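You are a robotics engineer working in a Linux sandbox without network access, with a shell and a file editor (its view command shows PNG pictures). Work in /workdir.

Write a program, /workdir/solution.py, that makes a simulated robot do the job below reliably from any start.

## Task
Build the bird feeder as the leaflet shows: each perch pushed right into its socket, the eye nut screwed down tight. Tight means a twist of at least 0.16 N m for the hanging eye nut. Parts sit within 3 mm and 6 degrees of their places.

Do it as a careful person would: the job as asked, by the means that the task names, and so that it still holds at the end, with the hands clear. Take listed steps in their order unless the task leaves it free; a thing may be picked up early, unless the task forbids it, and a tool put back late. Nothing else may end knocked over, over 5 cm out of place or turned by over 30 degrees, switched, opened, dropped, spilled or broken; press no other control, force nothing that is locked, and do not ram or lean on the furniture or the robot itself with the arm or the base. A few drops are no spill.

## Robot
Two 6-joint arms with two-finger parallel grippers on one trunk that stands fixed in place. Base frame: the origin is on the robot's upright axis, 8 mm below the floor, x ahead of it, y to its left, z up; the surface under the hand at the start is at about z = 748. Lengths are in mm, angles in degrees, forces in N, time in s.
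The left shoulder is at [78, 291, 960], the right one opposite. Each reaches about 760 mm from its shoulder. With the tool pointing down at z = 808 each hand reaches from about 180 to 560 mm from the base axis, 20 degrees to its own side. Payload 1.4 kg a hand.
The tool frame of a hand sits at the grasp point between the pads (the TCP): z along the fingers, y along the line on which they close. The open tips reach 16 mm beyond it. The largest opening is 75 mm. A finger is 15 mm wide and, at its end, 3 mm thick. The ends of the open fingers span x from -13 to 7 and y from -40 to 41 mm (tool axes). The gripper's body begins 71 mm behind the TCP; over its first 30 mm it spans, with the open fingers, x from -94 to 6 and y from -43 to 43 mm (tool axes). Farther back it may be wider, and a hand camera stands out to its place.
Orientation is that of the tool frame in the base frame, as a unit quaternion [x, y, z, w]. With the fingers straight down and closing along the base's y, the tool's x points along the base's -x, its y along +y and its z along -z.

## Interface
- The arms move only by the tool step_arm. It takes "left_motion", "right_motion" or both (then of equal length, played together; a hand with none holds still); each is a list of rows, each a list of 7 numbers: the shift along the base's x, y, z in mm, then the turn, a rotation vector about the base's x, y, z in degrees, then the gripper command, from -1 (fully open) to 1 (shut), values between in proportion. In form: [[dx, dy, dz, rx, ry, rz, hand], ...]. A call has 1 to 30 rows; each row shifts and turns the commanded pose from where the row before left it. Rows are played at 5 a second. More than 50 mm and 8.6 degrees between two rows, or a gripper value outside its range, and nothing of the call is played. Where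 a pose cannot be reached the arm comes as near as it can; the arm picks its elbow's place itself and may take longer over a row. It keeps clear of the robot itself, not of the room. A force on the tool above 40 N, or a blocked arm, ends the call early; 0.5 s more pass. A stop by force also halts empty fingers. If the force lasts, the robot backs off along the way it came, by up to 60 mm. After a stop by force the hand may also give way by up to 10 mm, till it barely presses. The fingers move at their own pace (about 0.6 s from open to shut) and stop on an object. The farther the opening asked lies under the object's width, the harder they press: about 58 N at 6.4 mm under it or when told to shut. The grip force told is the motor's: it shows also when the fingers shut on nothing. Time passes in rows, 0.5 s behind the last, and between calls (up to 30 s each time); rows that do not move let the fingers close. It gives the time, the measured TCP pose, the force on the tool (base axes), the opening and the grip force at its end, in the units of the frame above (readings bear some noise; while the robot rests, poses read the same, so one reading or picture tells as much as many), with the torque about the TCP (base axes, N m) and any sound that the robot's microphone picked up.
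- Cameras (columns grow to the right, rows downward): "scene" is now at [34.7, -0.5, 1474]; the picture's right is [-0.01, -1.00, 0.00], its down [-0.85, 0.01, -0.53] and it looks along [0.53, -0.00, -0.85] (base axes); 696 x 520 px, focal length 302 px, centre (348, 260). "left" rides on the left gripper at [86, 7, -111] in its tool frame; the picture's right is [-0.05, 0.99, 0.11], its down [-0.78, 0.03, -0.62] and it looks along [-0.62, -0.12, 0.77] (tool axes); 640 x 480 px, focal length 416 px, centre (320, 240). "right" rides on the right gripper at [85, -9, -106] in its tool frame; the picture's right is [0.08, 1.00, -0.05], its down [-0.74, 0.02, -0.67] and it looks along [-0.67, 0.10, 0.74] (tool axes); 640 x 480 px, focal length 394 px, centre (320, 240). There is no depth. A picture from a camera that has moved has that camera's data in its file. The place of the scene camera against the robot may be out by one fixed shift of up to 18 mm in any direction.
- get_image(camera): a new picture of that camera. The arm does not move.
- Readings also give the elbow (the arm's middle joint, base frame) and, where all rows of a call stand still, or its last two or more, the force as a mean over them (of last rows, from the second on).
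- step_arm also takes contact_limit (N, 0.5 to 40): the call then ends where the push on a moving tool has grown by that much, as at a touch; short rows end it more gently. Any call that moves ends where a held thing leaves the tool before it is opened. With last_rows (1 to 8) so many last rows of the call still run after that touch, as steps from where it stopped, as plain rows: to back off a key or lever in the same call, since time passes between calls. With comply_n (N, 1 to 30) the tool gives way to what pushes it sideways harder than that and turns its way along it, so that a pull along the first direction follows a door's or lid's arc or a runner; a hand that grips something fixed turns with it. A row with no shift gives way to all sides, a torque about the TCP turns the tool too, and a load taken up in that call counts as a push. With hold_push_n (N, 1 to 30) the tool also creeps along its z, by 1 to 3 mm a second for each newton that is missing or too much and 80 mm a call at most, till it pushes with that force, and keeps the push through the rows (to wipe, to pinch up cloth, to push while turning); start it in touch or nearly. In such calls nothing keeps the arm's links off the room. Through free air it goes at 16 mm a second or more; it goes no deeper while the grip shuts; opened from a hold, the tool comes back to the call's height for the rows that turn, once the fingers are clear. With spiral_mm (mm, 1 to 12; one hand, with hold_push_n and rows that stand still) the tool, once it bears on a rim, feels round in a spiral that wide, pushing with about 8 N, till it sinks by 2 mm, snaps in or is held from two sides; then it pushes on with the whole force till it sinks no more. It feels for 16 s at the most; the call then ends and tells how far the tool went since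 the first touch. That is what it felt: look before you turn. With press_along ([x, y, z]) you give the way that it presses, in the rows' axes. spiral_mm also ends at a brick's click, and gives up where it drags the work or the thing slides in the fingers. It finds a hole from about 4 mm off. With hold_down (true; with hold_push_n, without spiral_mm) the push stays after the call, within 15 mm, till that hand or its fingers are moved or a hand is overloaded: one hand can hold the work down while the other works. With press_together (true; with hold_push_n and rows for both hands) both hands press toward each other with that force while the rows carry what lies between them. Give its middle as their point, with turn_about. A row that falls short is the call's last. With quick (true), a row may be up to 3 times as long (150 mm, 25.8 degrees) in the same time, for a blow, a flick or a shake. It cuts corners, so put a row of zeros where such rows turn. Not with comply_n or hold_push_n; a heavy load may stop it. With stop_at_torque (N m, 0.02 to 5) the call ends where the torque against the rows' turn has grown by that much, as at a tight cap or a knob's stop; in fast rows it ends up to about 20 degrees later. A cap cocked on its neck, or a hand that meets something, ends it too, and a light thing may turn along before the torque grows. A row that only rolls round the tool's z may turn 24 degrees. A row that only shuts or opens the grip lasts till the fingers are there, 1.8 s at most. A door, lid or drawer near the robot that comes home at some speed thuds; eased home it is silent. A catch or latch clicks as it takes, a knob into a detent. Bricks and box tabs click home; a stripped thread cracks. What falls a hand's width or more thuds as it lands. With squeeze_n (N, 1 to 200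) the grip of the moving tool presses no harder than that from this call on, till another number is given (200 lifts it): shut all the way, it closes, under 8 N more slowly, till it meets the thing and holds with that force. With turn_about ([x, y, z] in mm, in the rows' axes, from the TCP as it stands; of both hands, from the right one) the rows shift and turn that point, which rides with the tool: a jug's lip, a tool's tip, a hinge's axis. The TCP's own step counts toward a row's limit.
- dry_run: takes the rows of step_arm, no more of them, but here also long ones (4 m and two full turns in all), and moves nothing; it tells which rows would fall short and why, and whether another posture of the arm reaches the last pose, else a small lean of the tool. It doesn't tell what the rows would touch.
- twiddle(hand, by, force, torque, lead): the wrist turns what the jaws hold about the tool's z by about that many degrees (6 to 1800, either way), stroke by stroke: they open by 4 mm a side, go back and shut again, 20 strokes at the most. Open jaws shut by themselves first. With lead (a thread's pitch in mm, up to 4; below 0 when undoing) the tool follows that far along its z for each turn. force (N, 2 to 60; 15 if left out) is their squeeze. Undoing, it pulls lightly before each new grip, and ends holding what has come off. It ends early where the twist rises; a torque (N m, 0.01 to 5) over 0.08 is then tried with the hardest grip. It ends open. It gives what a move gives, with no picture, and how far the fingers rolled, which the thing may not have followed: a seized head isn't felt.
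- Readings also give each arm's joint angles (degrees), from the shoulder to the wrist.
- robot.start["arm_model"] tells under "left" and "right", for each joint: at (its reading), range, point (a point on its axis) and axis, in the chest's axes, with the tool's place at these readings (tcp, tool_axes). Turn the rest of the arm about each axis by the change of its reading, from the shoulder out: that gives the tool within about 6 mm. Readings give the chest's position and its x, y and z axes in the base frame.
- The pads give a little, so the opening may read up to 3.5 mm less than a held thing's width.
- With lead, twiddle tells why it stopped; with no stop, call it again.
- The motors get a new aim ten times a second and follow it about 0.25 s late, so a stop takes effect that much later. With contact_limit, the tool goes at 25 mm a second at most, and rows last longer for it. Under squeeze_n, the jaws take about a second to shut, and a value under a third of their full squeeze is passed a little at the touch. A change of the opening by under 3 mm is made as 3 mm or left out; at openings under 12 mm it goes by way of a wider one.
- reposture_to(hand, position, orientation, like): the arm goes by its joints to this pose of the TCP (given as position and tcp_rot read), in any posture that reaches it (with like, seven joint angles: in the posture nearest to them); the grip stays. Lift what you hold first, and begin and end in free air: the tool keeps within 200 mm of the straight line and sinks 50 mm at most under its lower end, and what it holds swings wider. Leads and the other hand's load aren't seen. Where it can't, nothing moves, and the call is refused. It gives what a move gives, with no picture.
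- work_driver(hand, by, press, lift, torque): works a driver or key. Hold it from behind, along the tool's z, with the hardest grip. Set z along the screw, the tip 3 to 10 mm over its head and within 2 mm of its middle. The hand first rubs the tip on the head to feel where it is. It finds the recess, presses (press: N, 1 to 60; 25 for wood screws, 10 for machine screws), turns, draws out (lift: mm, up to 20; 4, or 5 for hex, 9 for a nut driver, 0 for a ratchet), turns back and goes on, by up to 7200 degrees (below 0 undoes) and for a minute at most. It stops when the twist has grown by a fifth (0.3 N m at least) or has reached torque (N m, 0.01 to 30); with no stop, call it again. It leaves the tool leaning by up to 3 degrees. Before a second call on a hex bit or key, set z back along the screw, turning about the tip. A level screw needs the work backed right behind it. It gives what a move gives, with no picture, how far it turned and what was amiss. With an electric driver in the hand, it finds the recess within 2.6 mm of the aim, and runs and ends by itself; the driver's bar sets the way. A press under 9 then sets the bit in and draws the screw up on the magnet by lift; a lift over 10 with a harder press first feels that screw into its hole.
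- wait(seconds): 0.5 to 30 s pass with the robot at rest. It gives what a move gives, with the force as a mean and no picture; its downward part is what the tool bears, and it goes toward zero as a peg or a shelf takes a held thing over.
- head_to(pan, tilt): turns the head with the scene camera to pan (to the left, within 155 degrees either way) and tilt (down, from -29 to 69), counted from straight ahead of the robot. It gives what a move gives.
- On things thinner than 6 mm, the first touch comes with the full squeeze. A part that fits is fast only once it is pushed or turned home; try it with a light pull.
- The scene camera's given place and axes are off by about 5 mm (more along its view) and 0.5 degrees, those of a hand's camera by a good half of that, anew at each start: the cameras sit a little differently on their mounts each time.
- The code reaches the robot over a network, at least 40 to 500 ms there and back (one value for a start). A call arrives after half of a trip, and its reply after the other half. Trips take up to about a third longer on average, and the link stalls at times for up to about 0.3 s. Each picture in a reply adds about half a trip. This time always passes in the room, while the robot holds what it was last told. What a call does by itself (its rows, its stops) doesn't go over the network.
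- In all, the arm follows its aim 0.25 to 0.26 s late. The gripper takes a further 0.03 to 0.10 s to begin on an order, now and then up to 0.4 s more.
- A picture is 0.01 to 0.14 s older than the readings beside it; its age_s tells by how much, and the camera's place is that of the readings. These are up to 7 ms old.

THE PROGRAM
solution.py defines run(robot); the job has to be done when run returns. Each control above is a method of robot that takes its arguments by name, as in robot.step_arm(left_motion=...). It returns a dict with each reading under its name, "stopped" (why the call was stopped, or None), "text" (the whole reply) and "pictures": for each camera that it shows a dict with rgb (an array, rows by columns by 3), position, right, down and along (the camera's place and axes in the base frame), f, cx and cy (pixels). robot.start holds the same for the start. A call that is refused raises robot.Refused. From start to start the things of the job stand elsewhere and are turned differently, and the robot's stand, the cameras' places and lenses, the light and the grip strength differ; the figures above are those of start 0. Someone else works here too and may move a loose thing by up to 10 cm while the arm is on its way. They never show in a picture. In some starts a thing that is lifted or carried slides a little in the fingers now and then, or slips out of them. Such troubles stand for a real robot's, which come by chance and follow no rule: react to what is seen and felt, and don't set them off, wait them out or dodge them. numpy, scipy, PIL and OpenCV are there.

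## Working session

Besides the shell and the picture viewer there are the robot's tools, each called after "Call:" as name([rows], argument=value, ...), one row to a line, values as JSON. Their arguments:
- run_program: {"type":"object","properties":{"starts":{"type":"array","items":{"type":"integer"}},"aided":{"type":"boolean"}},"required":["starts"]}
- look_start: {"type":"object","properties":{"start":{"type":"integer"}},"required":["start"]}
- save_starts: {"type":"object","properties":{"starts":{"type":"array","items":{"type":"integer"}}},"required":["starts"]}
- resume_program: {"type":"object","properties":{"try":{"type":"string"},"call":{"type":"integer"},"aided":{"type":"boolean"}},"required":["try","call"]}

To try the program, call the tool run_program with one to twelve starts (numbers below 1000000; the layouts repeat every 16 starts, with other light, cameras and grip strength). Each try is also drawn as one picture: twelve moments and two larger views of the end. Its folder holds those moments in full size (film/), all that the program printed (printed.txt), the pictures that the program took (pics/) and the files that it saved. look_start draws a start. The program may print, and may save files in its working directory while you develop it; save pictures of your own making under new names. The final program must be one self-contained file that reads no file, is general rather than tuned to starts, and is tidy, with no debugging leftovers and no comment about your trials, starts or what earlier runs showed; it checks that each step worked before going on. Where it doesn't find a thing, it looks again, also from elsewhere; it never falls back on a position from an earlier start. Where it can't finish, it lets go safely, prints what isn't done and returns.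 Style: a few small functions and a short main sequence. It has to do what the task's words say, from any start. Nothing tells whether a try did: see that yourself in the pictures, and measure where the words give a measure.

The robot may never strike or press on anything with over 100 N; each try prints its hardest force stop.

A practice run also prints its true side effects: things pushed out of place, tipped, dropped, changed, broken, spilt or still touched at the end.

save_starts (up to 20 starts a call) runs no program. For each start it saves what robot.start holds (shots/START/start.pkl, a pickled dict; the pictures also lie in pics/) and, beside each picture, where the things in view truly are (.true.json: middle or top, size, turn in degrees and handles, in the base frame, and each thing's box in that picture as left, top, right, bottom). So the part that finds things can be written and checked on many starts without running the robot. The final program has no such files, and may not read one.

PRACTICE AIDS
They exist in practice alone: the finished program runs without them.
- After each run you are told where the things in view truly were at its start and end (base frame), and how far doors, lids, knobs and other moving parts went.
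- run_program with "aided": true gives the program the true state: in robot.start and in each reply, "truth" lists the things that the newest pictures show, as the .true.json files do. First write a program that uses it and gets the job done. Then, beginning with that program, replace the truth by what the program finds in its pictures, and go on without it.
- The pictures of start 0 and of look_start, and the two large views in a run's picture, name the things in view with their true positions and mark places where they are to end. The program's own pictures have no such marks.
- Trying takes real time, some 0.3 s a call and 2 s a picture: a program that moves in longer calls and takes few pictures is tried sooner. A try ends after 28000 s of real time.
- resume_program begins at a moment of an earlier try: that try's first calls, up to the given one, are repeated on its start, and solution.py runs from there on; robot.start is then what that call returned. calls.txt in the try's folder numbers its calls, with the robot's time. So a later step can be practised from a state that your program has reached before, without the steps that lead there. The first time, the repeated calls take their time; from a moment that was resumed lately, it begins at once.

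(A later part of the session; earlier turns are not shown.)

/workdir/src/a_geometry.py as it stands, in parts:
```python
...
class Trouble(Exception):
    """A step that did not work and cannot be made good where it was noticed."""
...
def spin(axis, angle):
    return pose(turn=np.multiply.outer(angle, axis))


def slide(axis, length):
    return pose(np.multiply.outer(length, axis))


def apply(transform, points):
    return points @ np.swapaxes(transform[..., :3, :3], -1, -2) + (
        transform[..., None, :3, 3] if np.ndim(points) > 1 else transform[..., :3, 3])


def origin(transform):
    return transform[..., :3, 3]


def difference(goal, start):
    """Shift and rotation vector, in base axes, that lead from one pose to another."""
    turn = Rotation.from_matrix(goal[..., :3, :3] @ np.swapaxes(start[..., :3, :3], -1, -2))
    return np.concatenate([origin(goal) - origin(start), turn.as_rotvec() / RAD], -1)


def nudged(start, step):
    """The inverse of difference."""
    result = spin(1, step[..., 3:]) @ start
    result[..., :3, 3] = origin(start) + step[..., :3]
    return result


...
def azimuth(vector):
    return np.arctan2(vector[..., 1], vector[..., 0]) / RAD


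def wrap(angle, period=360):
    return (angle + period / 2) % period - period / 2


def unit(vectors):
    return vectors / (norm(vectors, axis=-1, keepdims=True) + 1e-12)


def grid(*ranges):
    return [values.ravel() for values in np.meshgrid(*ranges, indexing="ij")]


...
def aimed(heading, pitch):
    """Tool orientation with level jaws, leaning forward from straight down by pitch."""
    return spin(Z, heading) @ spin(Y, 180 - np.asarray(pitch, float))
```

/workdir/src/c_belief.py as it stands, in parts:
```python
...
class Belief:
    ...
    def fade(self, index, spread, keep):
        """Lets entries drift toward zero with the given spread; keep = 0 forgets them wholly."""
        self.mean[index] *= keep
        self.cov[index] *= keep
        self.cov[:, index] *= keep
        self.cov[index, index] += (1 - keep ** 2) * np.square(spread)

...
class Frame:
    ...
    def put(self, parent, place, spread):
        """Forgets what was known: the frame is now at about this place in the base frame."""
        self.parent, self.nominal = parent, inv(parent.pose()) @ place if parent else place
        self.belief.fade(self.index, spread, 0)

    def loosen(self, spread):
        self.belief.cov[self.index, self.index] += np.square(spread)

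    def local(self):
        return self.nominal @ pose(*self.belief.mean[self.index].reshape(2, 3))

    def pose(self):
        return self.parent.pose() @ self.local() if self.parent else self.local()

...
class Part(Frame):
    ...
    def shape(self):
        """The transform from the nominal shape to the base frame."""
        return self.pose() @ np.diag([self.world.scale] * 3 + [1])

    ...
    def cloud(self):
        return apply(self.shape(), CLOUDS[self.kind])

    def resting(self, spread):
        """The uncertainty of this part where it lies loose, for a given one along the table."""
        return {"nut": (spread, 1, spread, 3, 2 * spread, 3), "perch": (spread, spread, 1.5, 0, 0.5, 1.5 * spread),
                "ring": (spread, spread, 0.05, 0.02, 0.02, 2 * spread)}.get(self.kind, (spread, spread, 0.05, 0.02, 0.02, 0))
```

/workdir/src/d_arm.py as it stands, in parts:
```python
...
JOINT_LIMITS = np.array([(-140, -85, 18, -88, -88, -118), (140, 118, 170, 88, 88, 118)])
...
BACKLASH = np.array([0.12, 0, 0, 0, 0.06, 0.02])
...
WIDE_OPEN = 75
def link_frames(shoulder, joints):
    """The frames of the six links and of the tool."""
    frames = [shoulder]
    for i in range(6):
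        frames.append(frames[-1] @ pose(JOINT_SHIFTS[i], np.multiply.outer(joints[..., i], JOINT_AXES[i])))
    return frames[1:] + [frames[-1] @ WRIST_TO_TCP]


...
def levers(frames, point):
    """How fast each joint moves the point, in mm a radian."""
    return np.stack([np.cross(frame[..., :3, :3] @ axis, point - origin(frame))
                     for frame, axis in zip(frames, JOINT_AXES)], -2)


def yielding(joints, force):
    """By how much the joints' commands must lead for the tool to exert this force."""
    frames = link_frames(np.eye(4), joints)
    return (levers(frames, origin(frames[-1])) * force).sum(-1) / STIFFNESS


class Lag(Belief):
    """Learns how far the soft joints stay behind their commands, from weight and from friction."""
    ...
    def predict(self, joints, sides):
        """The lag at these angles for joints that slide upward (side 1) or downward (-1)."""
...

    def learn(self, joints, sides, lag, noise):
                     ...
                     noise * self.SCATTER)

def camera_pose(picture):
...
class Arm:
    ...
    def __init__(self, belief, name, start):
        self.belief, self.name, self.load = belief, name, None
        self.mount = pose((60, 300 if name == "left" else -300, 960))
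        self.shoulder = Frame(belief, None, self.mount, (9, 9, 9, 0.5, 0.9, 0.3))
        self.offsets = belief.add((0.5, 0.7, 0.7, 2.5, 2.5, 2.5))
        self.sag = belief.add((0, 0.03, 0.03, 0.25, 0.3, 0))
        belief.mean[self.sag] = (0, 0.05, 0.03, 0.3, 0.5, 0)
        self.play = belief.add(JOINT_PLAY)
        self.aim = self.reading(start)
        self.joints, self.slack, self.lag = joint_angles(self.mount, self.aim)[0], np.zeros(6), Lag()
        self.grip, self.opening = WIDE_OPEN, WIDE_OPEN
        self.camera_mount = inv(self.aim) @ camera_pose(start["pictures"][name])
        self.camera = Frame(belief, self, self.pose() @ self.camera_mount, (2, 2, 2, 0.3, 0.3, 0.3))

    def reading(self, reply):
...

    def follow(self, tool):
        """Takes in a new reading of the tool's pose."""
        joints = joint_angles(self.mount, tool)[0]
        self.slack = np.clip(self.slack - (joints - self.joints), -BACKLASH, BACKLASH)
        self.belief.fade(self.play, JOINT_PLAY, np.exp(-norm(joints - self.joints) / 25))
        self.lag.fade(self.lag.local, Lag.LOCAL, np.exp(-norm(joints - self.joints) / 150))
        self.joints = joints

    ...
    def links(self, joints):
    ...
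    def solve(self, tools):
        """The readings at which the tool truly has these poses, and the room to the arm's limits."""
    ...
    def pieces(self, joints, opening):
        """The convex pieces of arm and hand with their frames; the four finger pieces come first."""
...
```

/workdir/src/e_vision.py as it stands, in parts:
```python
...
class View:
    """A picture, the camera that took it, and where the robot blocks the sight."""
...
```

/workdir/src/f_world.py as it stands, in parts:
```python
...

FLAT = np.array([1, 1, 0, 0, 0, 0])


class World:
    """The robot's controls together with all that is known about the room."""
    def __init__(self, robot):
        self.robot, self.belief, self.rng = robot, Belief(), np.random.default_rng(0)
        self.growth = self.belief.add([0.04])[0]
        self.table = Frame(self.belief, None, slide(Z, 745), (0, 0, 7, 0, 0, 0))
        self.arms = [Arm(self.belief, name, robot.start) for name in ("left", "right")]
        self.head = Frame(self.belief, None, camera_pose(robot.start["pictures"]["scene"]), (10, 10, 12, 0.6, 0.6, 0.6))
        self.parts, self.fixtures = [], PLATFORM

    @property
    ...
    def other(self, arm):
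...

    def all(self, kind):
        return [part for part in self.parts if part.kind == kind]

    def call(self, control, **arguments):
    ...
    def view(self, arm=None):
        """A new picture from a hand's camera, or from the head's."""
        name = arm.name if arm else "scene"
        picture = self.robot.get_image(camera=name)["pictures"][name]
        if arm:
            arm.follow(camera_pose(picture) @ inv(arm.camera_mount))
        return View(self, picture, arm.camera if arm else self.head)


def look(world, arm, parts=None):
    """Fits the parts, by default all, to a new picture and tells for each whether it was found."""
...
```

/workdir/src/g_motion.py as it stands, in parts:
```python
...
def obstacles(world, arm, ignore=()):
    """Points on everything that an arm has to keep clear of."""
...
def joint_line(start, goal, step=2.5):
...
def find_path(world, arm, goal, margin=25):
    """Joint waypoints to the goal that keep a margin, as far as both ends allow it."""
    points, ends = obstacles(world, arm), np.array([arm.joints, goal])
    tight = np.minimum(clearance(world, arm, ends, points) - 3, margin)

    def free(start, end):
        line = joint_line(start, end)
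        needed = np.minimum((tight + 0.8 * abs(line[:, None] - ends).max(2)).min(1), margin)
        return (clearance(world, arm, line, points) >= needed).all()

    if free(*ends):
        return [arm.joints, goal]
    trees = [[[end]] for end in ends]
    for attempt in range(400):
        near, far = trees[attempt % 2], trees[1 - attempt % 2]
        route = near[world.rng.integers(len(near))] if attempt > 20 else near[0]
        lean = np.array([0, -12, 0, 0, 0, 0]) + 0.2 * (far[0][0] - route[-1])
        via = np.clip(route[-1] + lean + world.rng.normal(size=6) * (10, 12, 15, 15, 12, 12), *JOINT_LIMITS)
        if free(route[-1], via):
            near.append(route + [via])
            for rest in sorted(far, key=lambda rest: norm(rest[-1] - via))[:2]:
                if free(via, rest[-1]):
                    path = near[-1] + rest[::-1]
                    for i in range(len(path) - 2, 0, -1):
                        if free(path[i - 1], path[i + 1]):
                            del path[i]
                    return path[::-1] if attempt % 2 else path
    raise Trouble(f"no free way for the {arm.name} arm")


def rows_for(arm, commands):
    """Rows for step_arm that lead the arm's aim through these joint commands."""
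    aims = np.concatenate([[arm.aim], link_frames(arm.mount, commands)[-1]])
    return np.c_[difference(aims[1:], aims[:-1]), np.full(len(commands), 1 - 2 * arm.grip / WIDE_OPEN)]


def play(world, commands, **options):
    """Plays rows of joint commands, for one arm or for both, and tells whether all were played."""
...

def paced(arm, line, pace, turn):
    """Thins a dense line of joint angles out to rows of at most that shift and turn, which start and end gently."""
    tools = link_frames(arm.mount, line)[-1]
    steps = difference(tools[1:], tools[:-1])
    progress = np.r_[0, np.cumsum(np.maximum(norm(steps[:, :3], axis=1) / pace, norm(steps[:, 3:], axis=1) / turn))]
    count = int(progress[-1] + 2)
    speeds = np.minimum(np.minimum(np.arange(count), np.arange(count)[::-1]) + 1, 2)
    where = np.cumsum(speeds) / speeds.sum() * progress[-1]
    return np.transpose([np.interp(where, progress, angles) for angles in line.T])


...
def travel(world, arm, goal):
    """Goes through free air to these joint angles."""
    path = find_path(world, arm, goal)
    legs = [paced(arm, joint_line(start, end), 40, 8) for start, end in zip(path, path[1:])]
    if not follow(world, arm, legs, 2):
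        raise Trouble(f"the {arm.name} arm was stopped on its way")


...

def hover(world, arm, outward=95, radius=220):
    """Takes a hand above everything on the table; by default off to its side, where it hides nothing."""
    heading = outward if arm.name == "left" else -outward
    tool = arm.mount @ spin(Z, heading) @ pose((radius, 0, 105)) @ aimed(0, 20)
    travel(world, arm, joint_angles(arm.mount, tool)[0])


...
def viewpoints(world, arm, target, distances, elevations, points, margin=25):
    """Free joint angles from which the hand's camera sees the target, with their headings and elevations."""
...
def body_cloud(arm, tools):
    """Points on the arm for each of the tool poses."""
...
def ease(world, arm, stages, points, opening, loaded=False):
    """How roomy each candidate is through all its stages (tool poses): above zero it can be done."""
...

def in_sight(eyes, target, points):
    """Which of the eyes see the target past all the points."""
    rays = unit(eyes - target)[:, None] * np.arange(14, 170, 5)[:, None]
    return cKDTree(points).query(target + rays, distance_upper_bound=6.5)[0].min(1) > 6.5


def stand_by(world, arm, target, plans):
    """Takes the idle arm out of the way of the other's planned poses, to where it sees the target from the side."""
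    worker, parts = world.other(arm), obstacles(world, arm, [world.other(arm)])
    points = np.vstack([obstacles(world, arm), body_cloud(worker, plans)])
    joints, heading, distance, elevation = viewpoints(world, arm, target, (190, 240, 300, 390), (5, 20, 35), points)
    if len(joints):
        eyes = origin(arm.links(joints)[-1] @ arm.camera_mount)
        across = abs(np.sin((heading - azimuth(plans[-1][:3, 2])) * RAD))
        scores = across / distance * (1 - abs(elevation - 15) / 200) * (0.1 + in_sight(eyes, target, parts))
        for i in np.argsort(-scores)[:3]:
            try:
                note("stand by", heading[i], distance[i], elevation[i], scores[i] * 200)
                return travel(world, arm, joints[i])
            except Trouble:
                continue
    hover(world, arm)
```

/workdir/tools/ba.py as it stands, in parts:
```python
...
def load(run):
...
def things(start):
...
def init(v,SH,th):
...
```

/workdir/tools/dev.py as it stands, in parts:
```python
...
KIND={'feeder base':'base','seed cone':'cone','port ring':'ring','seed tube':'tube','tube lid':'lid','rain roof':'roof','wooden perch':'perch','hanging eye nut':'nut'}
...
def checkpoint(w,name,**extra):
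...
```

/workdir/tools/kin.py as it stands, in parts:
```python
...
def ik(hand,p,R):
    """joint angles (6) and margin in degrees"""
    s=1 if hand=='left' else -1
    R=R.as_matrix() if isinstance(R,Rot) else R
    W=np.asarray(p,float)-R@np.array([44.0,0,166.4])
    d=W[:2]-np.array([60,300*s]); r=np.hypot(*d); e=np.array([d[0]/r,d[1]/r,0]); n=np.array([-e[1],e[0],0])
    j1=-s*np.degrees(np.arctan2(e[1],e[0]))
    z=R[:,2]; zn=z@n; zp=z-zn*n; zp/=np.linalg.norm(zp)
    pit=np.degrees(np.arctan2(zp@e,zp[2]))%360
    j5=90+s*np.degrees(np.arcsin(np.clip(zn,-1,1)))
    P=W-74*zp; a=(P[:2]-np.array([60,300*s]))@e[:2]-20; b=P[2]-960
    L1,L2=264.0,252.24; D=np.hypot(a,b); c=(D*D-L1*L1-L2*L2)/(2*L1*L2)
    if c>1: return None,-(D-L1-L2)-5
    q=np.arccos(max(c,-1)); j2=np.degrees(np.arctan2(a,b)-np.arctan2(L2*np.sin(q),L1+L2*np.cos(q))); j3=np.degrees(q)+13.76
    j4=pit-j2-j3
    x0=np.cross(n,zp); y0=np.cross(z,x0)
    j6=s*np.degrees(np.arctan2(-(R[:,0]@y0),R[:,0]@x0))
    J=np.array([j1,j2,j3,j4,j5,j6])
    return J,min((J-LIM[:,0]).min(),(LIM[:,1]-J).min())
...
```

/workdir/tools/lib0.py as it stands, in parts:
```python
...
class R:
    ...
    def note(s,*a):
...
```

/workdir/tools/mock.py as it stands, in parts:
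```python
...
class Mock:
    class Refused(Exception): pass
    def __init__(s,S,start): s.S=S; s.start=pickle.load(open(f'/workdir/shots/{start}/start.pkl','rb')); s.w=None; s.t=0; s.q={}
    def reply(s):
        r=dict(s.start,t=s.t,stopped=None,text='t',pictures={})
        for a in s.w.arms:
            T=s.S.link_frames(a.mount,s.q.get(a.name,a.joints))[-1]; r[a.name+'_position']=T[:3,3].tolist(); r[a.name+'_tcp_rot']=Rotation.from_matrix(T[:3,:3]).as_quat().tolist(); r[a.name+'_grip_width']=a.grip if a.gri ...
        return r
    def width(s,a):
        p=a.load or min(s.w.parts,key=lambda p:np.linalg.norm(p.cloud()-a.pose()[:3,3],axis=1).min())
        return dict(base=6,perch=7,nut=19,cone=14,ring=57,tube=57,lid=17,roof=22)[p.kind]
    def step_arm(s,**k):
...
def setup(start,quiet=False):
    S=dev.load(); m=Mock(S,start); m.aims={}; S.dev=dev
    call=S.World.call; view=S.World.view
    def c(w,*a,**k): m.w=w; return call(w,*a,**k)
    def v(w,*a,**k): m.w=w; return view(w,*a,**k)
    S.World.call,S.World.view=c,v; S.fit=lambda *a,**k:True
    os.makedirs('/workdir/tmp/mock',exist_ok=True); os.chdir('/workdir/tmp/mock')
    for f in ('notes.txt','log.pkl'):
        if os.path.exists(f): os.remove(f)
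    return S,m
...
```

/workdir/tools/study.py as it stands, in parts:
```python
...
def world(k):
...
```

```bash
cd /workdir; cp -r src tmp/src_v3; python - <<'E'
import re
def sub(f,a,b,n=1):
    s=open(f).read(); assert s.count(a)>=1,(f,a); open(f,'w').write(s.replace(a,b) if n==0 else s.replace(a,b,n))
def between(f,a,b,new):
    s=open(f).read(); i=s.index(a); j=s.index(b,i) if b else len(s); open(f,'w').write(s[:i]+new+s[j:])
sub('src/c_belief.py','(spread, spread, 1.5, 0, 0.5, 1.5 * spread)','(spread, spread, 1.5, 0, 3, 1.5 * spread)')
sub('src/d_arm.py','''        self.grip, self.opening = WIDE_OPEN, WIDE_OPEN
''','''        self.command, self.force, self.grip, self.opening = self.joints, np.zeros(3), WIDE_OPEN, WIDE_OPEN
''')
sub('src/d_arm.py','''(levers(frames, origin(frames[-1])) * force).sum(-1)''','''(levers(frames, origin(frames[-1])) * force[..., None, :]).sum(-1)''')
between('src/g_motion.py','def rows_for','def paced','''def play(world, commands, forces={}, **options):
    """Plays rows of joint commands, for one arm or for both, while their forces go over to the given ones."""
    rows = []
    for arm, joints in commands.items():
        ramp = np.linspace(arm.force, forces.get(arm, arm.force), len(joints) + 1)[1:]
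        aims = link_frames(arm.mount, np.clip(joints + yielding(joints, ramp), *JOINT_LIMITS))[-1]
        steps = difference(aims, np.concatenate([[arm.aim], aims[:-1]]))
        rows.append(np.c_[steps, np.full(len(steps), 1 - 2 * arm.grip / WIDE_OPEN)])
        arm.aim, arm.command, arm.force = aims[-1], joints[-1], ramp[-1]
    rows = np.array(rows)
    splits = np.maximum(norm(rows[..., :3], axis=2) / 49, norm(rows[..., 3:6], axis=2) / 8.5).max(0).astype(int) + 1
    rows[..., :6] /= splits[:, None]
    rows = np.repeat(rows, splits, 1)
    for first in range(0, rows.shape[1], 30):
        motions = {arm.name + "_motion": own[first:first + 30].tolist() for arm, own in zip(commands, rows)}
        reply = world.call("step_arm", **motions, **options)
        if reply["stopped"] or "out of reach" in reply["text"]:
            note("STOPPED", reply["text"])
            for arm in commands:
                arm.aim, arm.command, arm.force = arm.reading(reply), arm.joints, np.zeros(3)
                arm.lag.fade(arm.lag.local, 2 * Lag.LOCAL, 0)
            raise Trouble(f"a move ended early ({reply['stopped'] or 'out of reach'})")
    return reply


def bear(world, forces, rows=5):
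    """Lets arms that touch something push on it with these forces."""
    play(world, {arm: np.tile(arm.command, (rows, 1)) for arm in forces}, forces)


def set_jaws(world, arm, opening, **options):
    arm.grip = opening
    play(world, {arm: np.tile(arm.command, (2, 1))}, **options)


''')
between('src/g_motion.py','def follow','def hover','''def follow(world, arm, legs, noise):
    """Leads the joints along legs of rows, ahead of them by their lag. With a noise above 0, the lag is learnt anew."""
    starts = [arm.joints] + [leg[-1] for leg in legs]
    sides = [np.clip((leg[-1] - start) / 0.15, -1, 1) for leg, start in zip(legs, starts)]
    reply = play(world, {arm: np.vstack([leg + arm.lag.predict(leg, side) for leg, side in zip(legs, sides)])})
    if noise:
        slid = abs(starts[-1] - starts[-2]) > 0.3
        arm.lag.learn(arm.joints, sides[-1], arm.command - arm.joints, np.where(slid, noise, 50))
    return reply


def travel(world, arm, goal):
    """Goes through free air to these joint angles."""
    path = find_path(world, arm, goal)
    follow(world, arm, [paced(arm, joint_line(start, end), 40, 8) for start, end in zip(path, path[1:])], 2)


def glide(world, arm, *tools, pace=12, free=True):
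    """Goes straight through true tool poses, at one pace (mm a row) or at one for each. free: nothing is touched."""
    start, joints, legs = arm.pose(), arm.joints, []
    for tool, step in zip(tools, np.broadcast_to(pace, len(tools))):
        way = difference(tool, start)
        shares = np.linspace(0, 1, int(norm(way * (1, 1, 1, 3, 3, 3)) / 30) + 2)[1:, None]
        line = np.vstack([joints, arm.solve(nudged(np.array([start] * len(shares)), shares * way))[0]])
        rows = paced(arm, line, step, 6)
        legs += np.array_split(rows, min(len(shares), len(rows)))
        start, joints = tool, line[-1]
    return follow(world, arm, legs, free)


def settle(world, arm, tool, pace=6):
    """Glides to a tool pose and corrects what that has left over."""
    for step in (pace, 2, 2):
        if step == pace or norm(origin(tool) - origin(arm.pose())) > 1.8:
            glide(world, arm, tool, pace=step)
            note("settle", difference(tool, arm.pose()))


def jog(world, arm, step, rows=2, free=True):
    """Turns some joints by a small step, while the others stay stuck by their friction."""
    step = step + (arm.slack + BACKLASH * np.sign(step)) * (step != 0)
    follow(world, arm, [arm.joints + np.outer(np.arange(1, rows + 1) / rows, step)], free)


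''')
between('src/g_motion.py','def in_sight',None,'''def in_sight(eyes, target, points):
    """Which of the eyes see the target past all the points."""
    ranges = np.arange(45, 185, 5)
    gaps = cKDTree(points).query(target + unit(eyes - target)[:, None] * ranges[:, None], distance_upper_bound=20)[0]
    return (gaps > 3 + 0.08 * ranges).all(1)


def stand_by(world, arm, target, bearing, keep_out=np.zeros((0, 3))):
    """Takes an arm to where its camera sees the target across the bearing, and clear of the keep_out points."""
    points = np.vstack([obstacles(world, arm), keep_out])
    joints, heading, distance, elevation = viewpoints(world, arm, target, (190, 240, 300, 390), (5, 20, 35, 55), points)
    if len(joints):
        eyes = origin(arm.links(joints)[-1] @ arm.camera_mount)
        across = norm(np.cross(unit(eyes - target), spin(Z, bearing)[:3, 0]), axis=1)
        clear = in_sight(eyes, target, np.vstack([obstacles(world, arm, [world.other(arm)]), keep_out]))
        scores = across ** 2 / distance * (1 - abs(elevation - 15) / 80) * (0.1 + clear)
        for i in np.argsort(-scores)[:3]:
            if find_path(world, arm, joints[i]):
                note("stand by", heading[i], distance[i], elevation[i], scores[i] * 200)
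                return travel(world, arm, joints[i])
    hover(world, arm)


def make_way(world, arm, keep_out):
    """Parks an arm if it is near the keep_out points."""
    if min(hull.distance(frames, keep_out) for hull, frames in arm.pieces(arm.joints[None], arm.opening)) < 40:
        hover(world, arm)


''')
sub('src/g_motion.py','''    raise Trouble(f"no free way for the {arm.name} arm")
''','''    return None
''')
sub('src/g_motion.py','''    path = find_path(world, arm, goal)
''','''    path = find_path(world, arm, goal)
    if not path:
        raise Trouble(f"there is no free way for the {arm.name} arm")
''')
sub('src/f_world.py','''        self.parts, self.fixtures = [], PLATFORM
''','''        self.parts, self.missing, self.stack = [], [], []
        self.fixtures, self.area, self.line = PLATFORM, None, 90
''')
sub('src/f_world.py','''    def all(self, kind):
        return [part for part in self.parts if part.kind == kind]
''','''    def loose(self, *kinds):
        """The parts, of any kind or of these, that lie on the table."""
        return [part for part in self.parts
                if part.parent is self.table and part not in self.stack and part.kind in (kinds or SHAPES)]

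    def lose(self, part):
        self.parts.remove(part)
        self.missing.append(part)
''')
sub('src/f_world.py','''            arm.follow(camera_pose(picture) @ inv(arm.camera_mount))
''','''            arm.follow(camera_pose(picture) @ inv(arm.camera_mount))
        else:
            self.head.nominal = camera_pose(picture)
''')
sub('src/f_world.py','''FLAT = np.array([1, 1, 0, 0, 0, 0])


''','')
E
cat > src/h_handling.py <<'E'
# ---------------------------------------------------------------- taking and placing parts

# Height of the fingertips, how deep the fingers reach past the part's axis, its width, and the jaws' opening around it.
GRIPS = {"base": (35, 11, 6, 30), "cone": (20.5, 11, 15, 35), "ring": (30, 15, 58, 75), "tube": (28, 15, 58, 75),
         "lid": (13.5, 10, 18, 38), "roof": (23, 11, 23, 43), "nut": (3.5, 8, 20, 40), "perch": (0, 7, 8, 20)}
# How far the fingers lean from the part's z axis when it is built in, and when it is merely carried.
BUILDING_PITCHES = {kind: (46, 52, 55, 58, 61, 64) for kind in SHAPES} | {"nut": (60, 68, 76), "perch": (30, 40, 48)}
CARRYING_PITCHES = {kind: (0, 20, 40, 50, 58) for kind in SHAPES} | {"nut": (-135, -105, -75, 75, 105, 135)}
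# The turns of a part that make no difference to its place.
TURNS = {kind: spin(Z, np.arange(0, 360, 10)) for kind in SHAPES} | {
    "ring": spin(Z, (0, 180)), "perch": (spin(X, np.arange(0, 360, 15))[:, None] @ spin(Z, (0, 180))).reshape(-1, 4, 4)}
IN_HAND = np.array([2, 2, 2, 3, 3, 3])
NUDGE = np.array([1, 1, 0, 0, 0, 0])


def backed(tools, length):
    return tools @ slide(Z, -length)


def raised(tools, height):
    return slide(Z, height) @ tools


def carrying(arm, place):
    """The tool pose at which the arm's load is at this place."""
    return place @ inv(arm.load.local())


def crossing(heading, pitch, height, depth):
    """Tool poses whose fingers cross a part's z axis at this height and end so deep behind it."""
    return slide(Z, height) @ aimed(heading, pitch) @ slide(Z, depth - 16)


def grips_on(world, kind, pitches):
    """Tool poses in a part's frame: a row for each of its turns, a column for each style of grip."""
    height, depth = GRIPS[kind][:2]
    offset, pitch = grid({"ring": np.arange(-60, 61, 10), "perch": (-18, -12, -5)}.get(kind, [0]), pitches[kind])
    if kind == "perch":
        return TURNS[kind][:, None] @ slide(X, offset) @ crossing(0, pitch, height, depth)
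    lowest = 0 if kind == "nut" else depth * np.cos(pitch * RAD) + 5.5 * abs(np.sin(pitch * RAD))
    return TURNS[kind][:, None] @ crossing(offset, pitch, height * world.scale + lowest, depth)


def scenery(world, *ignore):
    """Points on everything but the arms and the ignored parts."""
    return np.vstack([part.cloud() for part in world.parts if part not in ignore] + [world.fixtures])


def taking_ease(world, arm, part, place, grips):
    tools = place @ grips
    return ease(world, arm, [tools, backed(tools, 70), raised(tools, 45)], scenery(world, part), GRIPS[part.kind][3])


def placing_poses(stages, grips):
    """The tool poses that take a part through its stages and then leave it."""
    return [stage @ grips for stage in stages] + [backed(stages[-1] @ grips, 70)]


def wanted_grips(world, arm, kind, stages, points):
    """The grips with which an arm can take a part through these stages, and how easily."""
    grips = grips_on(world, kind, BUILDING_PITCHES)
    worth = ease(world, arm, placing_poses(stages, grips.reshape(-1, 4, 4)), points, GRIPS[kind][3])
    worth = worth.reshape(len(grips), -1).max(0)
    return grips[:, worth > 0].reshape(-1, 4, 4), np.tile(worth[worth > 0], len(grips))


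def best_turn(world, arm, stages, grip, points):
    """The turn of the load with which it goes through its stages most easily."""
    turns = TURNS[arm.load.kind]
    return turns[ease(world, arm, placing_poses(stages, turns @ grip), points, GRIPS[arm.load.kind][3]).argmax()]


def best_grip(world, part, place, wanted):
    """Score, arm and grip for taking a part from a place. wanted gives each arm's grips and their worth."""
    best = 0, None, None
    for arm, (grips, worth) in wanted.items():
        if len(grips):
            taking = taking_ease(world, arm, part, place, grips)
            score = np.minimum(taking, worth) + 0.1 * (taking + worth) * (np.minimum(taking, worth) > 0)
            if score.max() > best[0]:
                best = score.max(), arm, grips[score.argmax()]
    return best


def free_places(world, part, count):
    """Some poses in which the part could lie on the table, well away from everything else."""
    spots = box(np.arange(240, 700, 10), np.arange(-500, 501, 10), [0])
    radius = np.ptp(CLOUDS[part.kind], axis=0).max() / 2
    gaps = cKDTree(scenery(world, part)[:, :2]).query(spots[:, :2])[0] - radius
    spots = spots[(gaps > 22) & (((spots + Z) @ world.area.T).max(1) < -radius / 2)]
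    level = part.pose()
    level[:2, 3] = 0
    if not len(spots):
        return []
    return pose(world.rng.choice(spots, count), np.outer(world.rng.uniform(0, 360, count), Z)) @ level


def clasp(world, arm, part, grip, squeeze):
    """Shuts the jaws on a part; grip is the tool's pose in the part's frame."""
    width, arm.grip = GRIPS[part.kind][2:]
    travel(world, arm, arm.solve(backed(part.pose() @ grip, 70))[0])
    for back, parts in ((25, None), (0, [part])):
        if not look(world, arm, parts)[part] and part in world.loose():
            world.lose(part)
            glide(world, arm, backed(arm.pose(), 50 - 2 * back))
            raise Trouble(f"the {part.kind} is not where it was")
        (glide if back else settle)(world, arm, backed(part.pose() @ grip, back))
    set_jaws(world, arm, 0, squeeze_n=squeeze)
    note("grip", part.kind, arm.opening, difference(part.pose() @ grip, arm.pose()))
    if abs(arm.opening + 1 - width * world.scale) > 3.5:
        let_go(world, arm, part.kind)
        part.loosen(5 * NUDGE)
        raise Trouble(f"the jaws missed the {part.kind}")


def let_go(world, arm, kind):
    if arm.force.any():
        bear(world, {arm: 0})
    set_jaws(world, arm, GRIPS[kind][3])
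    glide(world, arm, backed(arm.pose(), 70))


def grasp(world, arm, part, grip):
    """Takes hold of a part and lifts it."""
    tool = part.pose() @ grip
    make_way(world, world.other(arm), body_cloud(arm, [tool, backed(tool, 70), raised(tool, 45)]))
    clasp(world, arm, part, grip, 50 if part.kind == "perch" else 25)
    part.put(arm, part.pose(), IN_HAND)
    arm.load = part
    glide(world, arm, raised(arm.pose(), 45))
    found = look(world, arm, [part])
    note("in hand", found[part], difference(part.pose(), arm.pose() @ part.nominal))


def release(world, arm, parent, place, spread):
    """Lets go of the load, which is then at about this place."""
    part, arm.load = arm.load, None
    part.put(parent, place, spread)
    let_go(world, arm, part.kind)


def set_down(world, arm, place):
    """Puts the load down at a place on the table."""
    make_way(world, world.other(arm), body_cloud(arm, [carrying(arm, place), backed(carrying(arm, place), 70)]))
    travel(world, arm, arm.solve(carrying(arm, raised(place, 45)))[0])
    look(world, arm)
    glide(world, arm, carrying(arm, raised(place, 10)), carrying(arm, raised(place, -2)), pace=(12, 3), free=False)
    release(world, arm, world.table, place, arm.load.resting(3))
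    look(world, arm)


def relay(world, part, rating):
    """Carries a part to the place on the table that rating likes best."""
    grips = grips_on(world, part.kind, CARRYING_PITCHES).reshape(-1, 4, 4)
    scores = {arm: taking_ease(world, arm, part, part.pose(), grips) for arm in world.arms}
    takers = {arm: (grips[score > 0], score[score > 0]) for arm, score in scores.items()}
    plans = []
    for place in free_places(world, part, 150):
        score, arm, grip = best_grip(world, part, place, takers)
        if score > 0:
            plans.append((min(score + 5, rating(place)), arm, grip, place))
        if sum(plan[0] > 1 for plan in plans) > 8:
            break
    score, arm, grip, place = max(plans, key=lambda plan: plan[0], default=[0] * 4)
    if score <= 0:
        raise Trouble(f"there is no way to shift the {part.kind}")
    note("RELAY", part.kind, score, arm.name, origin(place), azimuth(place[:3, 0]), len(plans))
    grasp(world, arm, part, grip)
    set_down(world, arm, place)


def fetch(world, part, wanted):
    """Gets a part into a hand by one of the wanted grips, by way of another place if need be."""
    for _ in range(3):
        score, arm, grip = best_grip(world, part, part.pose(), wanted)
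        if score > 0:
            note("FETCH", part.kind, score, arm.name, azimuth((part.pose() @ grip)[:3, 2]), np.arccos(-grip[2, 2]) / RAD)
            grasp(world, arm, part, grip)
            return arm, grip
        relay(world, part, lambda place: best_grip(world, part, place, wanted)[0])
    raise Trouble(f"the {part.kind} cannot be taken the right way")


def watch(world, arm, parts):
    """Looks at the work with each hand that bears no force."""
    arm.load.loosen(IN_HAND / 5)
    for eye in (arm, world.other(arm)):
        if not eye.force.any():
            look(world, eye, parts + [arm.load])


def line_up(world, arm, place, lead, way, tolerance, parts):
    """Brings the load's lead point along way to where it is at place(), and 3 mm farther.

    Slowly moving joints stick and jump. So only the wrist corrects, and one joint alone makes the last stretch."""
    fresh = False
    for attempt in range(24):
        point = apply(arm.load.pose(), lead)
        speeds, miss = levers(arm.links(arm.joints), point) * RAD, apply(place(), lead) - point
        joint = abs(unit(speeds[:3]) @ way).argmax()
        course, gap = speeds[joint] / (speeds[joint] @ way), miss @ way
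        aside = np.eye(3) - np.outer(course, way)
        twist = norm(difference(place(), arm.load.pose())[3:])
        note("line up", joint, "gap", gap, aside @ miss, twist, fresh)
        if norm(aside @ miss) > 5 or not 2.5 < gap < 11 or twist > 3:
            glide(world, arm, carrying(arm, slide(course, -7) @ place()), pace=6)
            fresh = False
        elif norm(aside @ miss) > tolerance * (1 + attempt / 24):
            step = np.linalg.lstsq(np.vstack([aside @ speeds[3:].T, 0.4 * np.eye(3)]), np.r_[aside @ miss, 0, 0, 0])[0]
            moving = abs(step) >= min(0.15, abs(step).max())
            jog(world, arm, np.r_[0, 0, 0, moving * np.sign(step) * np.maximum(abs(step), 0.2)])
            fresh = False
        elif fresh:
            return jog(world, arm, np.eye(6)[joint] * (gap + 3) / (speeds[joint] @ way), 3, free=False)
        else:
            watch(world, arm, parts)
            fresh = True
    raise Trouble(f"the {arm.load.kind} could not be lined up")


E
cat > src/i_stack.py <<'E'
# ---------------------------------------------------------------- the stack on the rod

# The height of each part's foot in the stack; for the nut, where its thread begins.
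SEATS = (0, 3.9, 4.7, 55.9, 99.3, 150.5, 192.8, 199.3, ROD_TOP - 8)
# Where the narrow bores begin over the foot, and how deep the wide parts reach into each other.
BORES, SPIGOT = {"cone": 0, "lid": 0, "roof": 19.9, "nut": 0}, 6.5


def on_rod(world, height):
    return pose(origin(world.stack[0].pose()) + height * world.scale * Z, world.line * Z)


def rod_stages(world, kind, seat):
    """A part's poses on its way from over the rod down to its seat."""
    return [on_rod(world, height) for height in np.linspace(ROD_TOP + 28 - BORES.get(kind, 0), seat, 4)]


def attend(world, arm, target, tools):
    """Lets the other arm watch the target from the side, and goes to the first of the tool poses."""
    bearing = azimuth(target - origin(tools[-1] @ arm.camera_mount))
    stand_by(world, world.other(arm), target, bearing, body_cloud(arm, tools))
    travel(world, arm, arm.solve(tools[0])[0])


def enter(world, arm, turn, height, lead, depth, tolerance):
    """Lowers the load by depth from the height at which it has to meet the rod or the stack within the tolerance."""
    base, bias = world.stack[0], np.zeros(3)
    for attempt in range(5):
        line_up(world, arm, lambda: pose(bias) @ on_rod(world, height) @ turn, lead * Z, -Z, tolerance, world.stack)
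        glide(world, arm, raised(arm.pose(), 1 - depth), pace=3, free=False)
        base.loosen(NUDGE / 2)
        arm.load.loosen(IN_HAND / 3)
        watch(world, arm, world.stack)
        note("entered", origin(arm.load.pose()) - origin(on_rod(world, height)))
        if origin(on_rod(world, height))[2] - origin(arm.load.pose())[2] > 0.4 * depth:
            return
        bias = world.rng.normal(size=3) * (0.5, 0.5, 0)
        glide(world, arm, raised(arm.pose(), 8), pace=4)
    raise Trouble(f"the {arm.load.kind} does not go on")


def stack(world, kind):
    """Puts the next part over the rod and on its seat."""
    base, seat = world.stack[0], SEATS[len(world.stack)]
    end = seat + 4 if kind == "nut" else seat
    part = min(world.loose(kind), key=lambda part: norm(origin(part.pose()) - origin(base.pose())))
    stages = rod_stages(world, kind, end)
    arm, grip = fetch(world, part, {arm: wanted_grips(world, arm, kind, stages, scenery(world, part)) for arm in world.arms})
    turn = best_turn(world, arm, stages, grip, scenery(world, part))
    focus = origin(on_rod(world, ROD_TOP - 10 if kind in BORES else seat + 15))
    attend(world, arm, focus, placing_poses(rod_stages(world, kind, end), turn @ inv(part.local())))
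    watch(world, arm, world.stack)
    if kind in BORES:
        enter(world, arm, turn, ROD_TOP - BORES[kind], BORES[kind], min(10, ROD_TOP - end), 0.55)
    else:
        glide(world, arm, carrying(arm, on_rod(world, seat + 45) @ turn), pace=15)
        enter(world, arm, turn, seat + SPIGOT, 0, SPIGOT, 0.9)
    if kind != "nut":
        if kind in BORES:
            glide(world, arm, carrying(arm, on_rod(world, seat + 10) @ turn), pace=15, free=False)
        glide(world, arm, carrying(arm, on_rod(world, seat - 2) @ turn), pace=3, free=False)
        bear(world, {arm: -2 * Z}, 3)
        note("seat", difference(part.pose(), on_rod(world, seat) @ turn))
    release(world, arm, base, on_rod(world, seat) @ turn, (0.5, 0.5, 3, 2, 2, 3))
    base.loosen(NUDGE)
    for eye in world.arms:
        look(world, eye, world.stack + [part])
    error = difference(part.pose(), on_rod(world, seat) @ turn)
    note("PLACED", kind, error)
    if error[2] > 2 + end - seat or norm(error[3:5]) > 4:
        raise Trouble(f"the {kind} is not on its seat")
    part.put(base, raised(on_rod(world, seat), error[2]) @ turn @ spin(Z, error[5]), (0.6, 0.6, 0.5, 0.2, 0.2, 2))
    world.stack.append(part)


E
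cat > src/j_perch.py <<'E'
# ---------------------------------------------------------------- the perches

PERCH_SEAT, PERCH_TRAVEL = 63.2, 19.8
HOLD_DOWN, FIRM_PUSH = 12, 22


def in_socket(world, ring, short=0):
    """The pose of a perch that points at the ring pose from its -x side and is so far short of its seat."""
    return ring @ pose(np.array([-PERCH_SEAT - short, 0, SOCKET_HEIGHT]) * world.scale)


def socket_stages(world, ring):
    return [raised(in_socket(world, ring, 40), 20), in_socket(world, ring, 30), in_socket(world, ring)]


def best_hold(world, arm, ring, points):
    """Score and grip for holding a ring pose from its +x side."""
    grips = grips_on(world, "ring", BUILDING_PITCHES)[1]
    scores = ease(world, arm, placing_poses([ring], grips), points, WIDE_OPEN)
    return scores.max(), grips[scores.argmax()]


def plan_perch(world, ring, points):
    """Score, pushing arm, its wanted grips, the other's hold and all obstacles, for the -x socket of a ring pose."""
    plans = [(0, None, None, None, None)]
    for arm in world.arms:
        score, hold = best_hold(world, world.other(arm), ring, points)
        if score > 0:
            crowd = np.vstack([points, body_cloud(world.other(arm), [ring @ hold]), apply(ring, CLOUDS["ring"] * world.scale)])
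            grips, worth = wanted_grips(world, arm, "perch", socket_stages(world, ring), crowd)
            plans.append((min(score, worth.max(initial=0)), arm, {arm: (grips, worth)}, hold, crowd))
    return max(plans, key=lambda plan: plan[0])


def line_ease(world, line, points):
    """How easily all four perches can be pushed in if they lie along this line."""
    score = 99
    for seat, side in zip(*grid((SEATS[2], SEATS[4]), (0, 180))):
        if score > 0:
            score = min(score, plan_perch(world, on_rod(world, seat) @ spin(Z, line + side - world.line), points)[0])
    return score


def choose_line(world):
    lines = np.arange(0, 180, 10)
    scores = np.array([line_ease(world, line, scenery(world, *world.loose("cone"))) for line in lines])
    world.line = lines[(scores * (4 + (np.roll(scores, 1) > 0) + (np.roll(scores, -1) > 0))).argmax()]
    note("LINE", world.line, scores.round().astype(int))


def fit_perch(world, side):
    """Pushes a perch into one socket of the uppermost ring, which the other hand holds against the push."""
    ring = world.stack[-1]

    def facing():
        return ring.pose() @ spin(Z, side)

    score, arm, wanted, hold, crowd = plan_perch(world, facing(), scenery(world, ring))
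    if score <= 0:
        raise Trouble("there is no room to push a perch in")
    note("PERCH", side, score, arm.name)
    holder = world.other(arm)
    perch = max(world.loose("perch"), key=lambda perch: best_grip(world, perch, perch.pose(), wanted)[0])
    grip = fetch(world, perch, wanted)[1]
    stages = socket_stages(world, facing())
    turn = best_turn(world, arm, stages, grip, crowd)
    attend(world, arm, origin(stages[-1]), placing_poses(stages, turn @ inv(perch.local())))
    watch(world, arm, world.stack)
    glide(world, arm, carrying(arm, in_socket(world, facing(), PERCH_TRAVEL + 9) @ turn), pace=8)
    watch(world, arm, world.stack)
    clasp(world, holder, ring, spin(Z, side) @ hold, 40)
    bear(world, {holder: -HOLD_DOWN * Z})
    world.stack[0].loosen(NUDGE)
    ring.loosen((0.5, 0.5, 0.2, 0.5, 0.5, 2))
    way, tip = facing()[:3, 0], turn[0, :3] * PERCH_HALF * world.scale
    line_up(world, arm, lambda: in_socket(world, facing(), PERCH_TRAVEL) @ turn, tip, way, 0.7, world.stack)
    note("thrust", origin(inv(in_socket(world, facing())) @ perch.pose()))
    bear(world, {arm: 4 * way}, 2)
    glide(world, arm, carrying(arm, in_socket(world, facing()) @ turn), pace=4, free=False)
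    note("slid", origin(inv(in_socket(world, facing())) @ perch.pose()))
    for push in (FIRM_PUSH / 2, FIRM_PUSH, 0):
        bear(world, {arm: push * way, holder: -HOLD_DOWN * Z - push * way})
        note("pushed", push, origin(inv(in_socket(world, facing())) @ perch.pose()))
    release(world, arm, ring, in_socket(world, facing()), (4, 0.3, 0.3, 0, 1, 1))
    let_go(world, holder, "ring")
    world.stack[0].loosen(2 * NUDGE)
    ring.loosen((0.5, 0.5, 0.2, 0.5, 0.5, 3))
    stand_by(world, arm, origin(perch.pose()), azimuth(way))
    found = look(world, arm, world.stack + [perch])[perch]
    short = -(inv(in_socket(world, facing())) @ perch.pose())[0, 3]
    note("PERCHED", found, short, azimuth(ring.pose()[:3, 0]))
    if not found or short > 2:
        raise Trouble("a perch is not home")


def true_up(world):
    """Turns the upper ring until its perches lie over the lower ones."""
    lower, upper = world.stack[2], world.stack[4]
    for _ in range(4):
        error = wrap(azimuth(lower.pose()[:3, 0]) - azimuth(upper.pose()[:3, 0]), 180)
        note("TRUE UP", error)
        if abs(error) < 2:
            return
        grips = grips_on(world, "ring", BUILDING_PITCHES).reshape(-1, 4, 4)
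        _, arm, grip = best_grip(world, upper, upper.pose(), {arm: (grips, 12) for arm in world.arms})
        make_way(world, world.other(arm), body_cloud(arm, placing_poses([upper.pose()], grip)))
        clasp(world, arm, upper, grip, 25)
        glide(world, arm, upper.pose() @ spin(Z, error) @ inv(upper.pose()) @ arm.pose(), free=False)
        upper.put(world.stack[0], upper.pose() @ spin(Z, error), (0.6, 0.6, 0.5, 0.2, 0.2, 3))
        lower.loosen((0, 0, 0, 0, 0, 2))
        let_go(world, arm, "ring")
        look(world, arm)
    raise Trouble("the perches are not in one line")


E
cat > src/k_nut.py <<'E'
# ---------------------------------------------------------------- the eye nut

ROOF_TOP, EYE_OPENING, RIM_LEAD, TIGHT = 35.4, 50, 4, 0.25


def on_eye(world, heading):
    """Tool poses with the nut's eye between the jaws."""
    return pose(world.stack[-1].point(0, 0, 30)) @ crossing(heading, 68, 0, 13)


def stroke_start(world):
    """The arm and the heading from which a quarter turn clockwise is easiest."""
    headings, plans = np.arange(-180, 180, 10), []
    for arm in world.arms:
        scores = ease(world, arm, placing_poses([np.eye(4)], on_eye(world, headings)), scenery(world, world.stack[-1]), EYE_OPENING)
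        scores = np.min([np.roll(scores, shift) for shift in range(-1, 11)], 0)
        plans.append((scores.max(), arm, headings[scores.argmax()]))
    note("STROKES", [(round(plan[0], 2), plan[2]) for plan in plans])
    return max(plans, key=lambda plan: plan[0])[1:]


def firm_stroke(world, arm, start, end, twists):
    """Turns in short steps, pressing the base onto the table, and tells whether the nut became tight.

    twists gathers the readings; their median is what the joints' friction adds to them."""
    width = arm.opening
    bear(world, {arm: -15 * Z})
    for heading in np.linspace(start, end, int((start - end) / 7) + 2)[1:]:
        twists.append(glide(world, arm, on_eye(world, heading), free=False)[arm.name + "_torque"][2])
        note("twist", heading, twists[-1], arm.opening)
        if np.mean(twists[-2:]) > TIGHT + np.clip(np.median(twists), 0, 0.2) or arm.opening < width - 1.2:
            return True
    return False


def screw_down(world):
    """Turns the eye a quarter at a time, gripping its faces and its rim by turns, until it is tight."""
    base, roof, nut = world.stack[0], *world.stack[-2:]
    arm, first = stroke_start(world)
    skew = (first - azimuth(nut.pose()[:3, 0])) % 180
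    start, rim, twists = first - skew % 90, skew >= 90, []
    attend(world, arm, nut.point(0, 0, 0), [backed(on_eye(world, start), 70), *on_eye(world, first - np.array([0, 90, 45]))])
    set_jaws(world, arm, EYE_OPENING)
    for _ in range(32):
        for eye in world.arms:
            look(world, eye, [roof, nut])
        gap = nut.point(0, 0, 0)[2] - roof.point(0, 0, ROOF_TOP)[2]
        firm, lead = gap < 0.9 or len(twists) > 0, RIM_LEAD * rim
        settle(world, arm, on_eye(world, start + lead), 8)
        set_jaws(world, arm, 0, squeeze_n=200 if firm else 20)
        note("STROKE", rim, gap, arm.opening)
        if firm:
            tight = firm_stroke(world, arm, start + lead, first - 90 + lead, twists)
        else:
            bear(world, {arm: -1.5 * Z}, 1)
            glide(world, arm, on_eye(world, first - 90 + lead), free=False)
        bear(world, {arm: 0}, 5 if firm else 1)
        set_jaws(world, arm, EYE_OPENING)
        if firm and tight:
            return glide(world, arm, backed(arm.pose(), 70))
        nut.put(base, pose(nut.point(0, 0, -0.25), (first - 90 * (not rim)) * Z), (0.3, 0.3, 0.5, 0.2, 0.2, 2))
        base.loosen(NUDGE / 2)
        start, rim = first, not rim
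    raise Trouble("the nut does not get tight")


E
python -V; python -c "import numpy,scipy,cv2;print(numpy.__version__,scipy.__version__,cv2.__version__)"
```

```text
Python 3.13.15
2.3.5 1.16.1 4.12.0
```

```bash
cd /workdir; cat > src/m_survey.py <<'E'
# ---------------------------------------------------------------- looking round

KIT = ["base", "roof", "ring", "ring", "lid", "cone", "tube", "tube", "nut"] + ["perch"] * 4
LOOKOUTS = [(50, 220), (45, 370), (5, 370), (-28, 370), (-35, 220), (10, 220)]


def scan(world, arm):
    """Checks the known parts in a new picture and searches it for the missing ones."""
    view = world.view(arm)
    for part in list(world.parts):
        fit(view, part)
    for part in list(world.missing):
        detect(view, part)


def survey(world, thorough):
    """Looks with the head, then with the hands from above: everywhere, or until nothing is missing."""
    for arm in world.arms:
        hover(world, arm)
    for pan in (28, -28, 0):
        world.call("head_to", pan=pan, tilt=56)
        scan(world, None)
    for arm in world.arms:
        for lookout in LOOKOUTS:
            if thorough or world.missing:
                hover(world, arm, *lookout)
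                scan(world, arm)
        hover(world, arm)
    if world.missing:
        raise Trouble(f"a {world.missing[0].kind} is nowhere to be seen")


def map_room(world):
    """Takes the space among the parts as free table, and fences off what lies beyond it and the perches' rest."""
    centres = np.array([origin(part.pose())[:2] for part in world.parts], np.float32)
    world.area = ConvexHull(centres).equations
    frame = pose(world.level * Z, wrap(cv2.minAreaRect(centres)[2], 90) * Z)
    spread = apply(inv(frame), scenery(world)[:-len(world.fixtures)])
    (near, right, _), (far, left, _) = spread.min(0) - (0, 170, 0), spread.max(0) + (60, 170, 0)
    heights = np.arange(0, 241, 40)
    fence = np.vstack([box([far], np.arange(right, left, 30), heights), box(np.arange(near, far, 30), (right, left), heights)])
    perches = np.array([perch.pose() for perch in world.loose("perch")])
    yaws = azimuth(perches[:, :3, 0])
    rest = pose(np.r_[origin(perches).mean(0)[:2], world.level], (yaws[0] + np.median(wrap(yaws - yaws[0], 180))) * Z)
    rails = box((-27, 27), np.arange(-78, 79, 4), [14]) * world.scale
    world.fixtures = np.vstack([PLATFORM, apply(frame, fence), apply(rest, rails)])
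    world.stack = world.loose("base")
    note("ROOM", azimuth(frame[:3, 0]), world.scale, world.level)


E
cat > src/z_main.py <<'E'
# ---------------------------------------------------------------- the job

STEPS = [
    ("finding the parts", survey, True),
    ("mapping the table", map_room),
    ("making room round the base", choose_line),
    ("cone", stack, "cone"),
    ("lower ring", stack, "ring"),
    ("first perch", fit_perch, 0),
    ("second perch", fit_perch, 180),
    ("lower tube", stack, "tube"),
    ("upper ring", stack, "ring"),
    ("third perch", fit_perch, 0),
    ("fourth perch", fit_perch, 180),
    ("lining up the perches", true_up),
    ("upper tube", stack, "tube"),
    ("lid", stack, "lid"),
    ("roof", stack, "roof"),
    ("eye nut", stack, "nut"),
    ("tightening the nut", screw_down),
]
E
cat > tools/aid.py <<'E'
"""truth-based stand-in for the detector, and picture saving; exec'd into the library's namespace"""
import pickle as _pk
def truth_pose(w,t):
    k=dev.KIND[t['name']]; c=np.array(t['centre'],float); s=w.scale
    if k=='perch': return pose(c,(0,0,t['yaw']))
    if k=='nut': return pose(c,(0,0,t['yaw']))@spin(X,106)@slide(Z,-22*s)
    return pose([*c[:2],t['foot_top_z'][0]],(0,0,t['yaw']))
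def detect(view,part):
    w=view.world; th=w.robot.any.get('truth'); th=th['things'] if isinstance(th,dict) else th
    for t in th:
        if t['name'] in('feeder base','rain roof','tube lid','port ring') and not hasattr(w,'z0'): w.z0=t['foot_top_z'][0]
    for t in th:
        if dev.KIND.get(t['name'])!=part.kind: continue
        T=slide(Z,w.level-w.z0)@truth_pose(w,t)
        if any(p.kind==part.kind and norm(origin(p.pose())-origin(T))<22 for p in w.parts): continue
        if part.kind not in('nut','perch') and t['tilt']>5: note('TIPPED',t); continue
        part.put(w.table,T,part.resting(6)); w.missing.remove(part); w.parts.append(part); note('found',part.kind,origin(T))
        fit(view,part); return
_view=World.view
def _v(w,arm=None):
    v=_view(w,arm)
    if getattr(w,'keep',None):
        with open('survey.pkl','ab') as fh: _pk.dump((w.robot.n,arm.name if arm else 'scene',cv2.imencode('.png',v.rgb)[1]),fh)
    return v
World.view=_v
_survey=survey
def survey(w,thorough):
    w.keep=not hasattr(w.robot.r,'aims')
    try: _survey(w,thorough)
    finally: w.keep=False
STEPS[0]=(STEPS[0][0],survey,True)
E
python - <<'E'
s=open('/workdir/tools/mock.py').read()
s=s.replace("s.w=None; s.t=0; s.q={}","s.w=None; s.t=0; s.q={}; s.th=dev.things(start); s.tq=0")
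s=s.replace("text='t',pictures={})","text='t',pictures={},truth=s.th)")
s=s.replace("        return r\n    def width","        if any(a.force[2]<-14 for a in s.w.arms): s.tq+=1\n        r['left_torque']=r['right_torque']=[0,0,.1+.04*max(0,s.tq-30)]\n        return r\n    def width")
s=s.replace("return dict(base=6,perch=7,nut=19,cone=14,ring=57,tube=57,lid=17,roof=22)[p.kind]","return dict(base=6,perch=7,nut=19,cone=14,ring=57,tube=57,lid=17,roof=22)[p.kind]*s.w.scale if len(s.w.stack)<9 else 6")
s=s.replace("p=a.load or min(s.w.parts,key=lambda p:np.linalg.norm(p.cloud()-a.pose()[:3,3],axis=1).min())","p=a.load or getattr(a,'target',None)")
s=s.replace("    S.World.call,S.World.view=c,v;","    clasp=S.clasp\n    def cl(w,a,p,*x): a.target=p; return clasp(w,a,p,*x)\n    S.clasp=cl\n    init=S.World.__init__\n    def i(w,r):\n        init(w,r); b=[t for t in m.th if t['name']=='feeder base'][0]; w.belief.mean[w.growth]=b['size'][2]/247-1; w.belief.mean[w.table.index[2]]=b['foot_top_z'][0]-745\n    S.World.__init__=i; S.View.__init__=lambda v,w,p,c:setattr(v,'world',w)\n    S.World.call,S.World.view=c,v;")
s=s.replace("os.makedirs('/workdir/tmp/mock',exist_ok=True); os.chdir('/workdir/tmp/mock')","os.makedirs(f'/workdir/tmp/mock/{start}',exist_ok=True); os.chdir(f'/workdir/tmp/mock/{start}')")
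open('/workdir/tools/mock.py','w').write(s)
E
cat > exp.py <<'E'
exec(open('/workdir/tools/aid.py').read())
def experiment(robot):
    w=World(robot)
    for name,step,*a in STEPS:
        note('STEP',name); step(w,*a); dev.checkpoint(w,name.replace(' ','_'))
    for arm in w.arms: hover(w,arm)
    note('DONE')
E
export OMP_NUM_THREADS=1 OPENBLAS_NUM_THREADS=1; time python tools/mock.py 3 2>&1 | tail -30
```

```text
[0 t0 w0] STEP finding the parts
[36 t96 w0] STEP mapping the table

Traceback (most recent call last):
  File "/workdir/tools/mock.py", line 60, in <module>
    try: S.experiment(dev.rig(S,m,False))
         ~~~~~~~~~~~~^^^^^^^^^^^^^^^^^^^^
  File "/workdir/exp.py", line 5, in experiment
    note('STEP',name); step(w,*a); dev.checkpoint(w,name.replace(' ','_'))
                       ~~~~^^^^^^
  File "/workdir/src/m_survey.py", line 36, in map_room
    world.area = ConvexHull(centres).equations
                 ~~~~~~~~~~^^^^^^^^^
  File "scipy/spatial/_qhull.pyx", line 2486, in scipy.spatial._qhull.ConvexHull.__init__
IndexError: tuple index out of range
real	0m0.712s
user	0m0.593s
sys	0m0.067s
```

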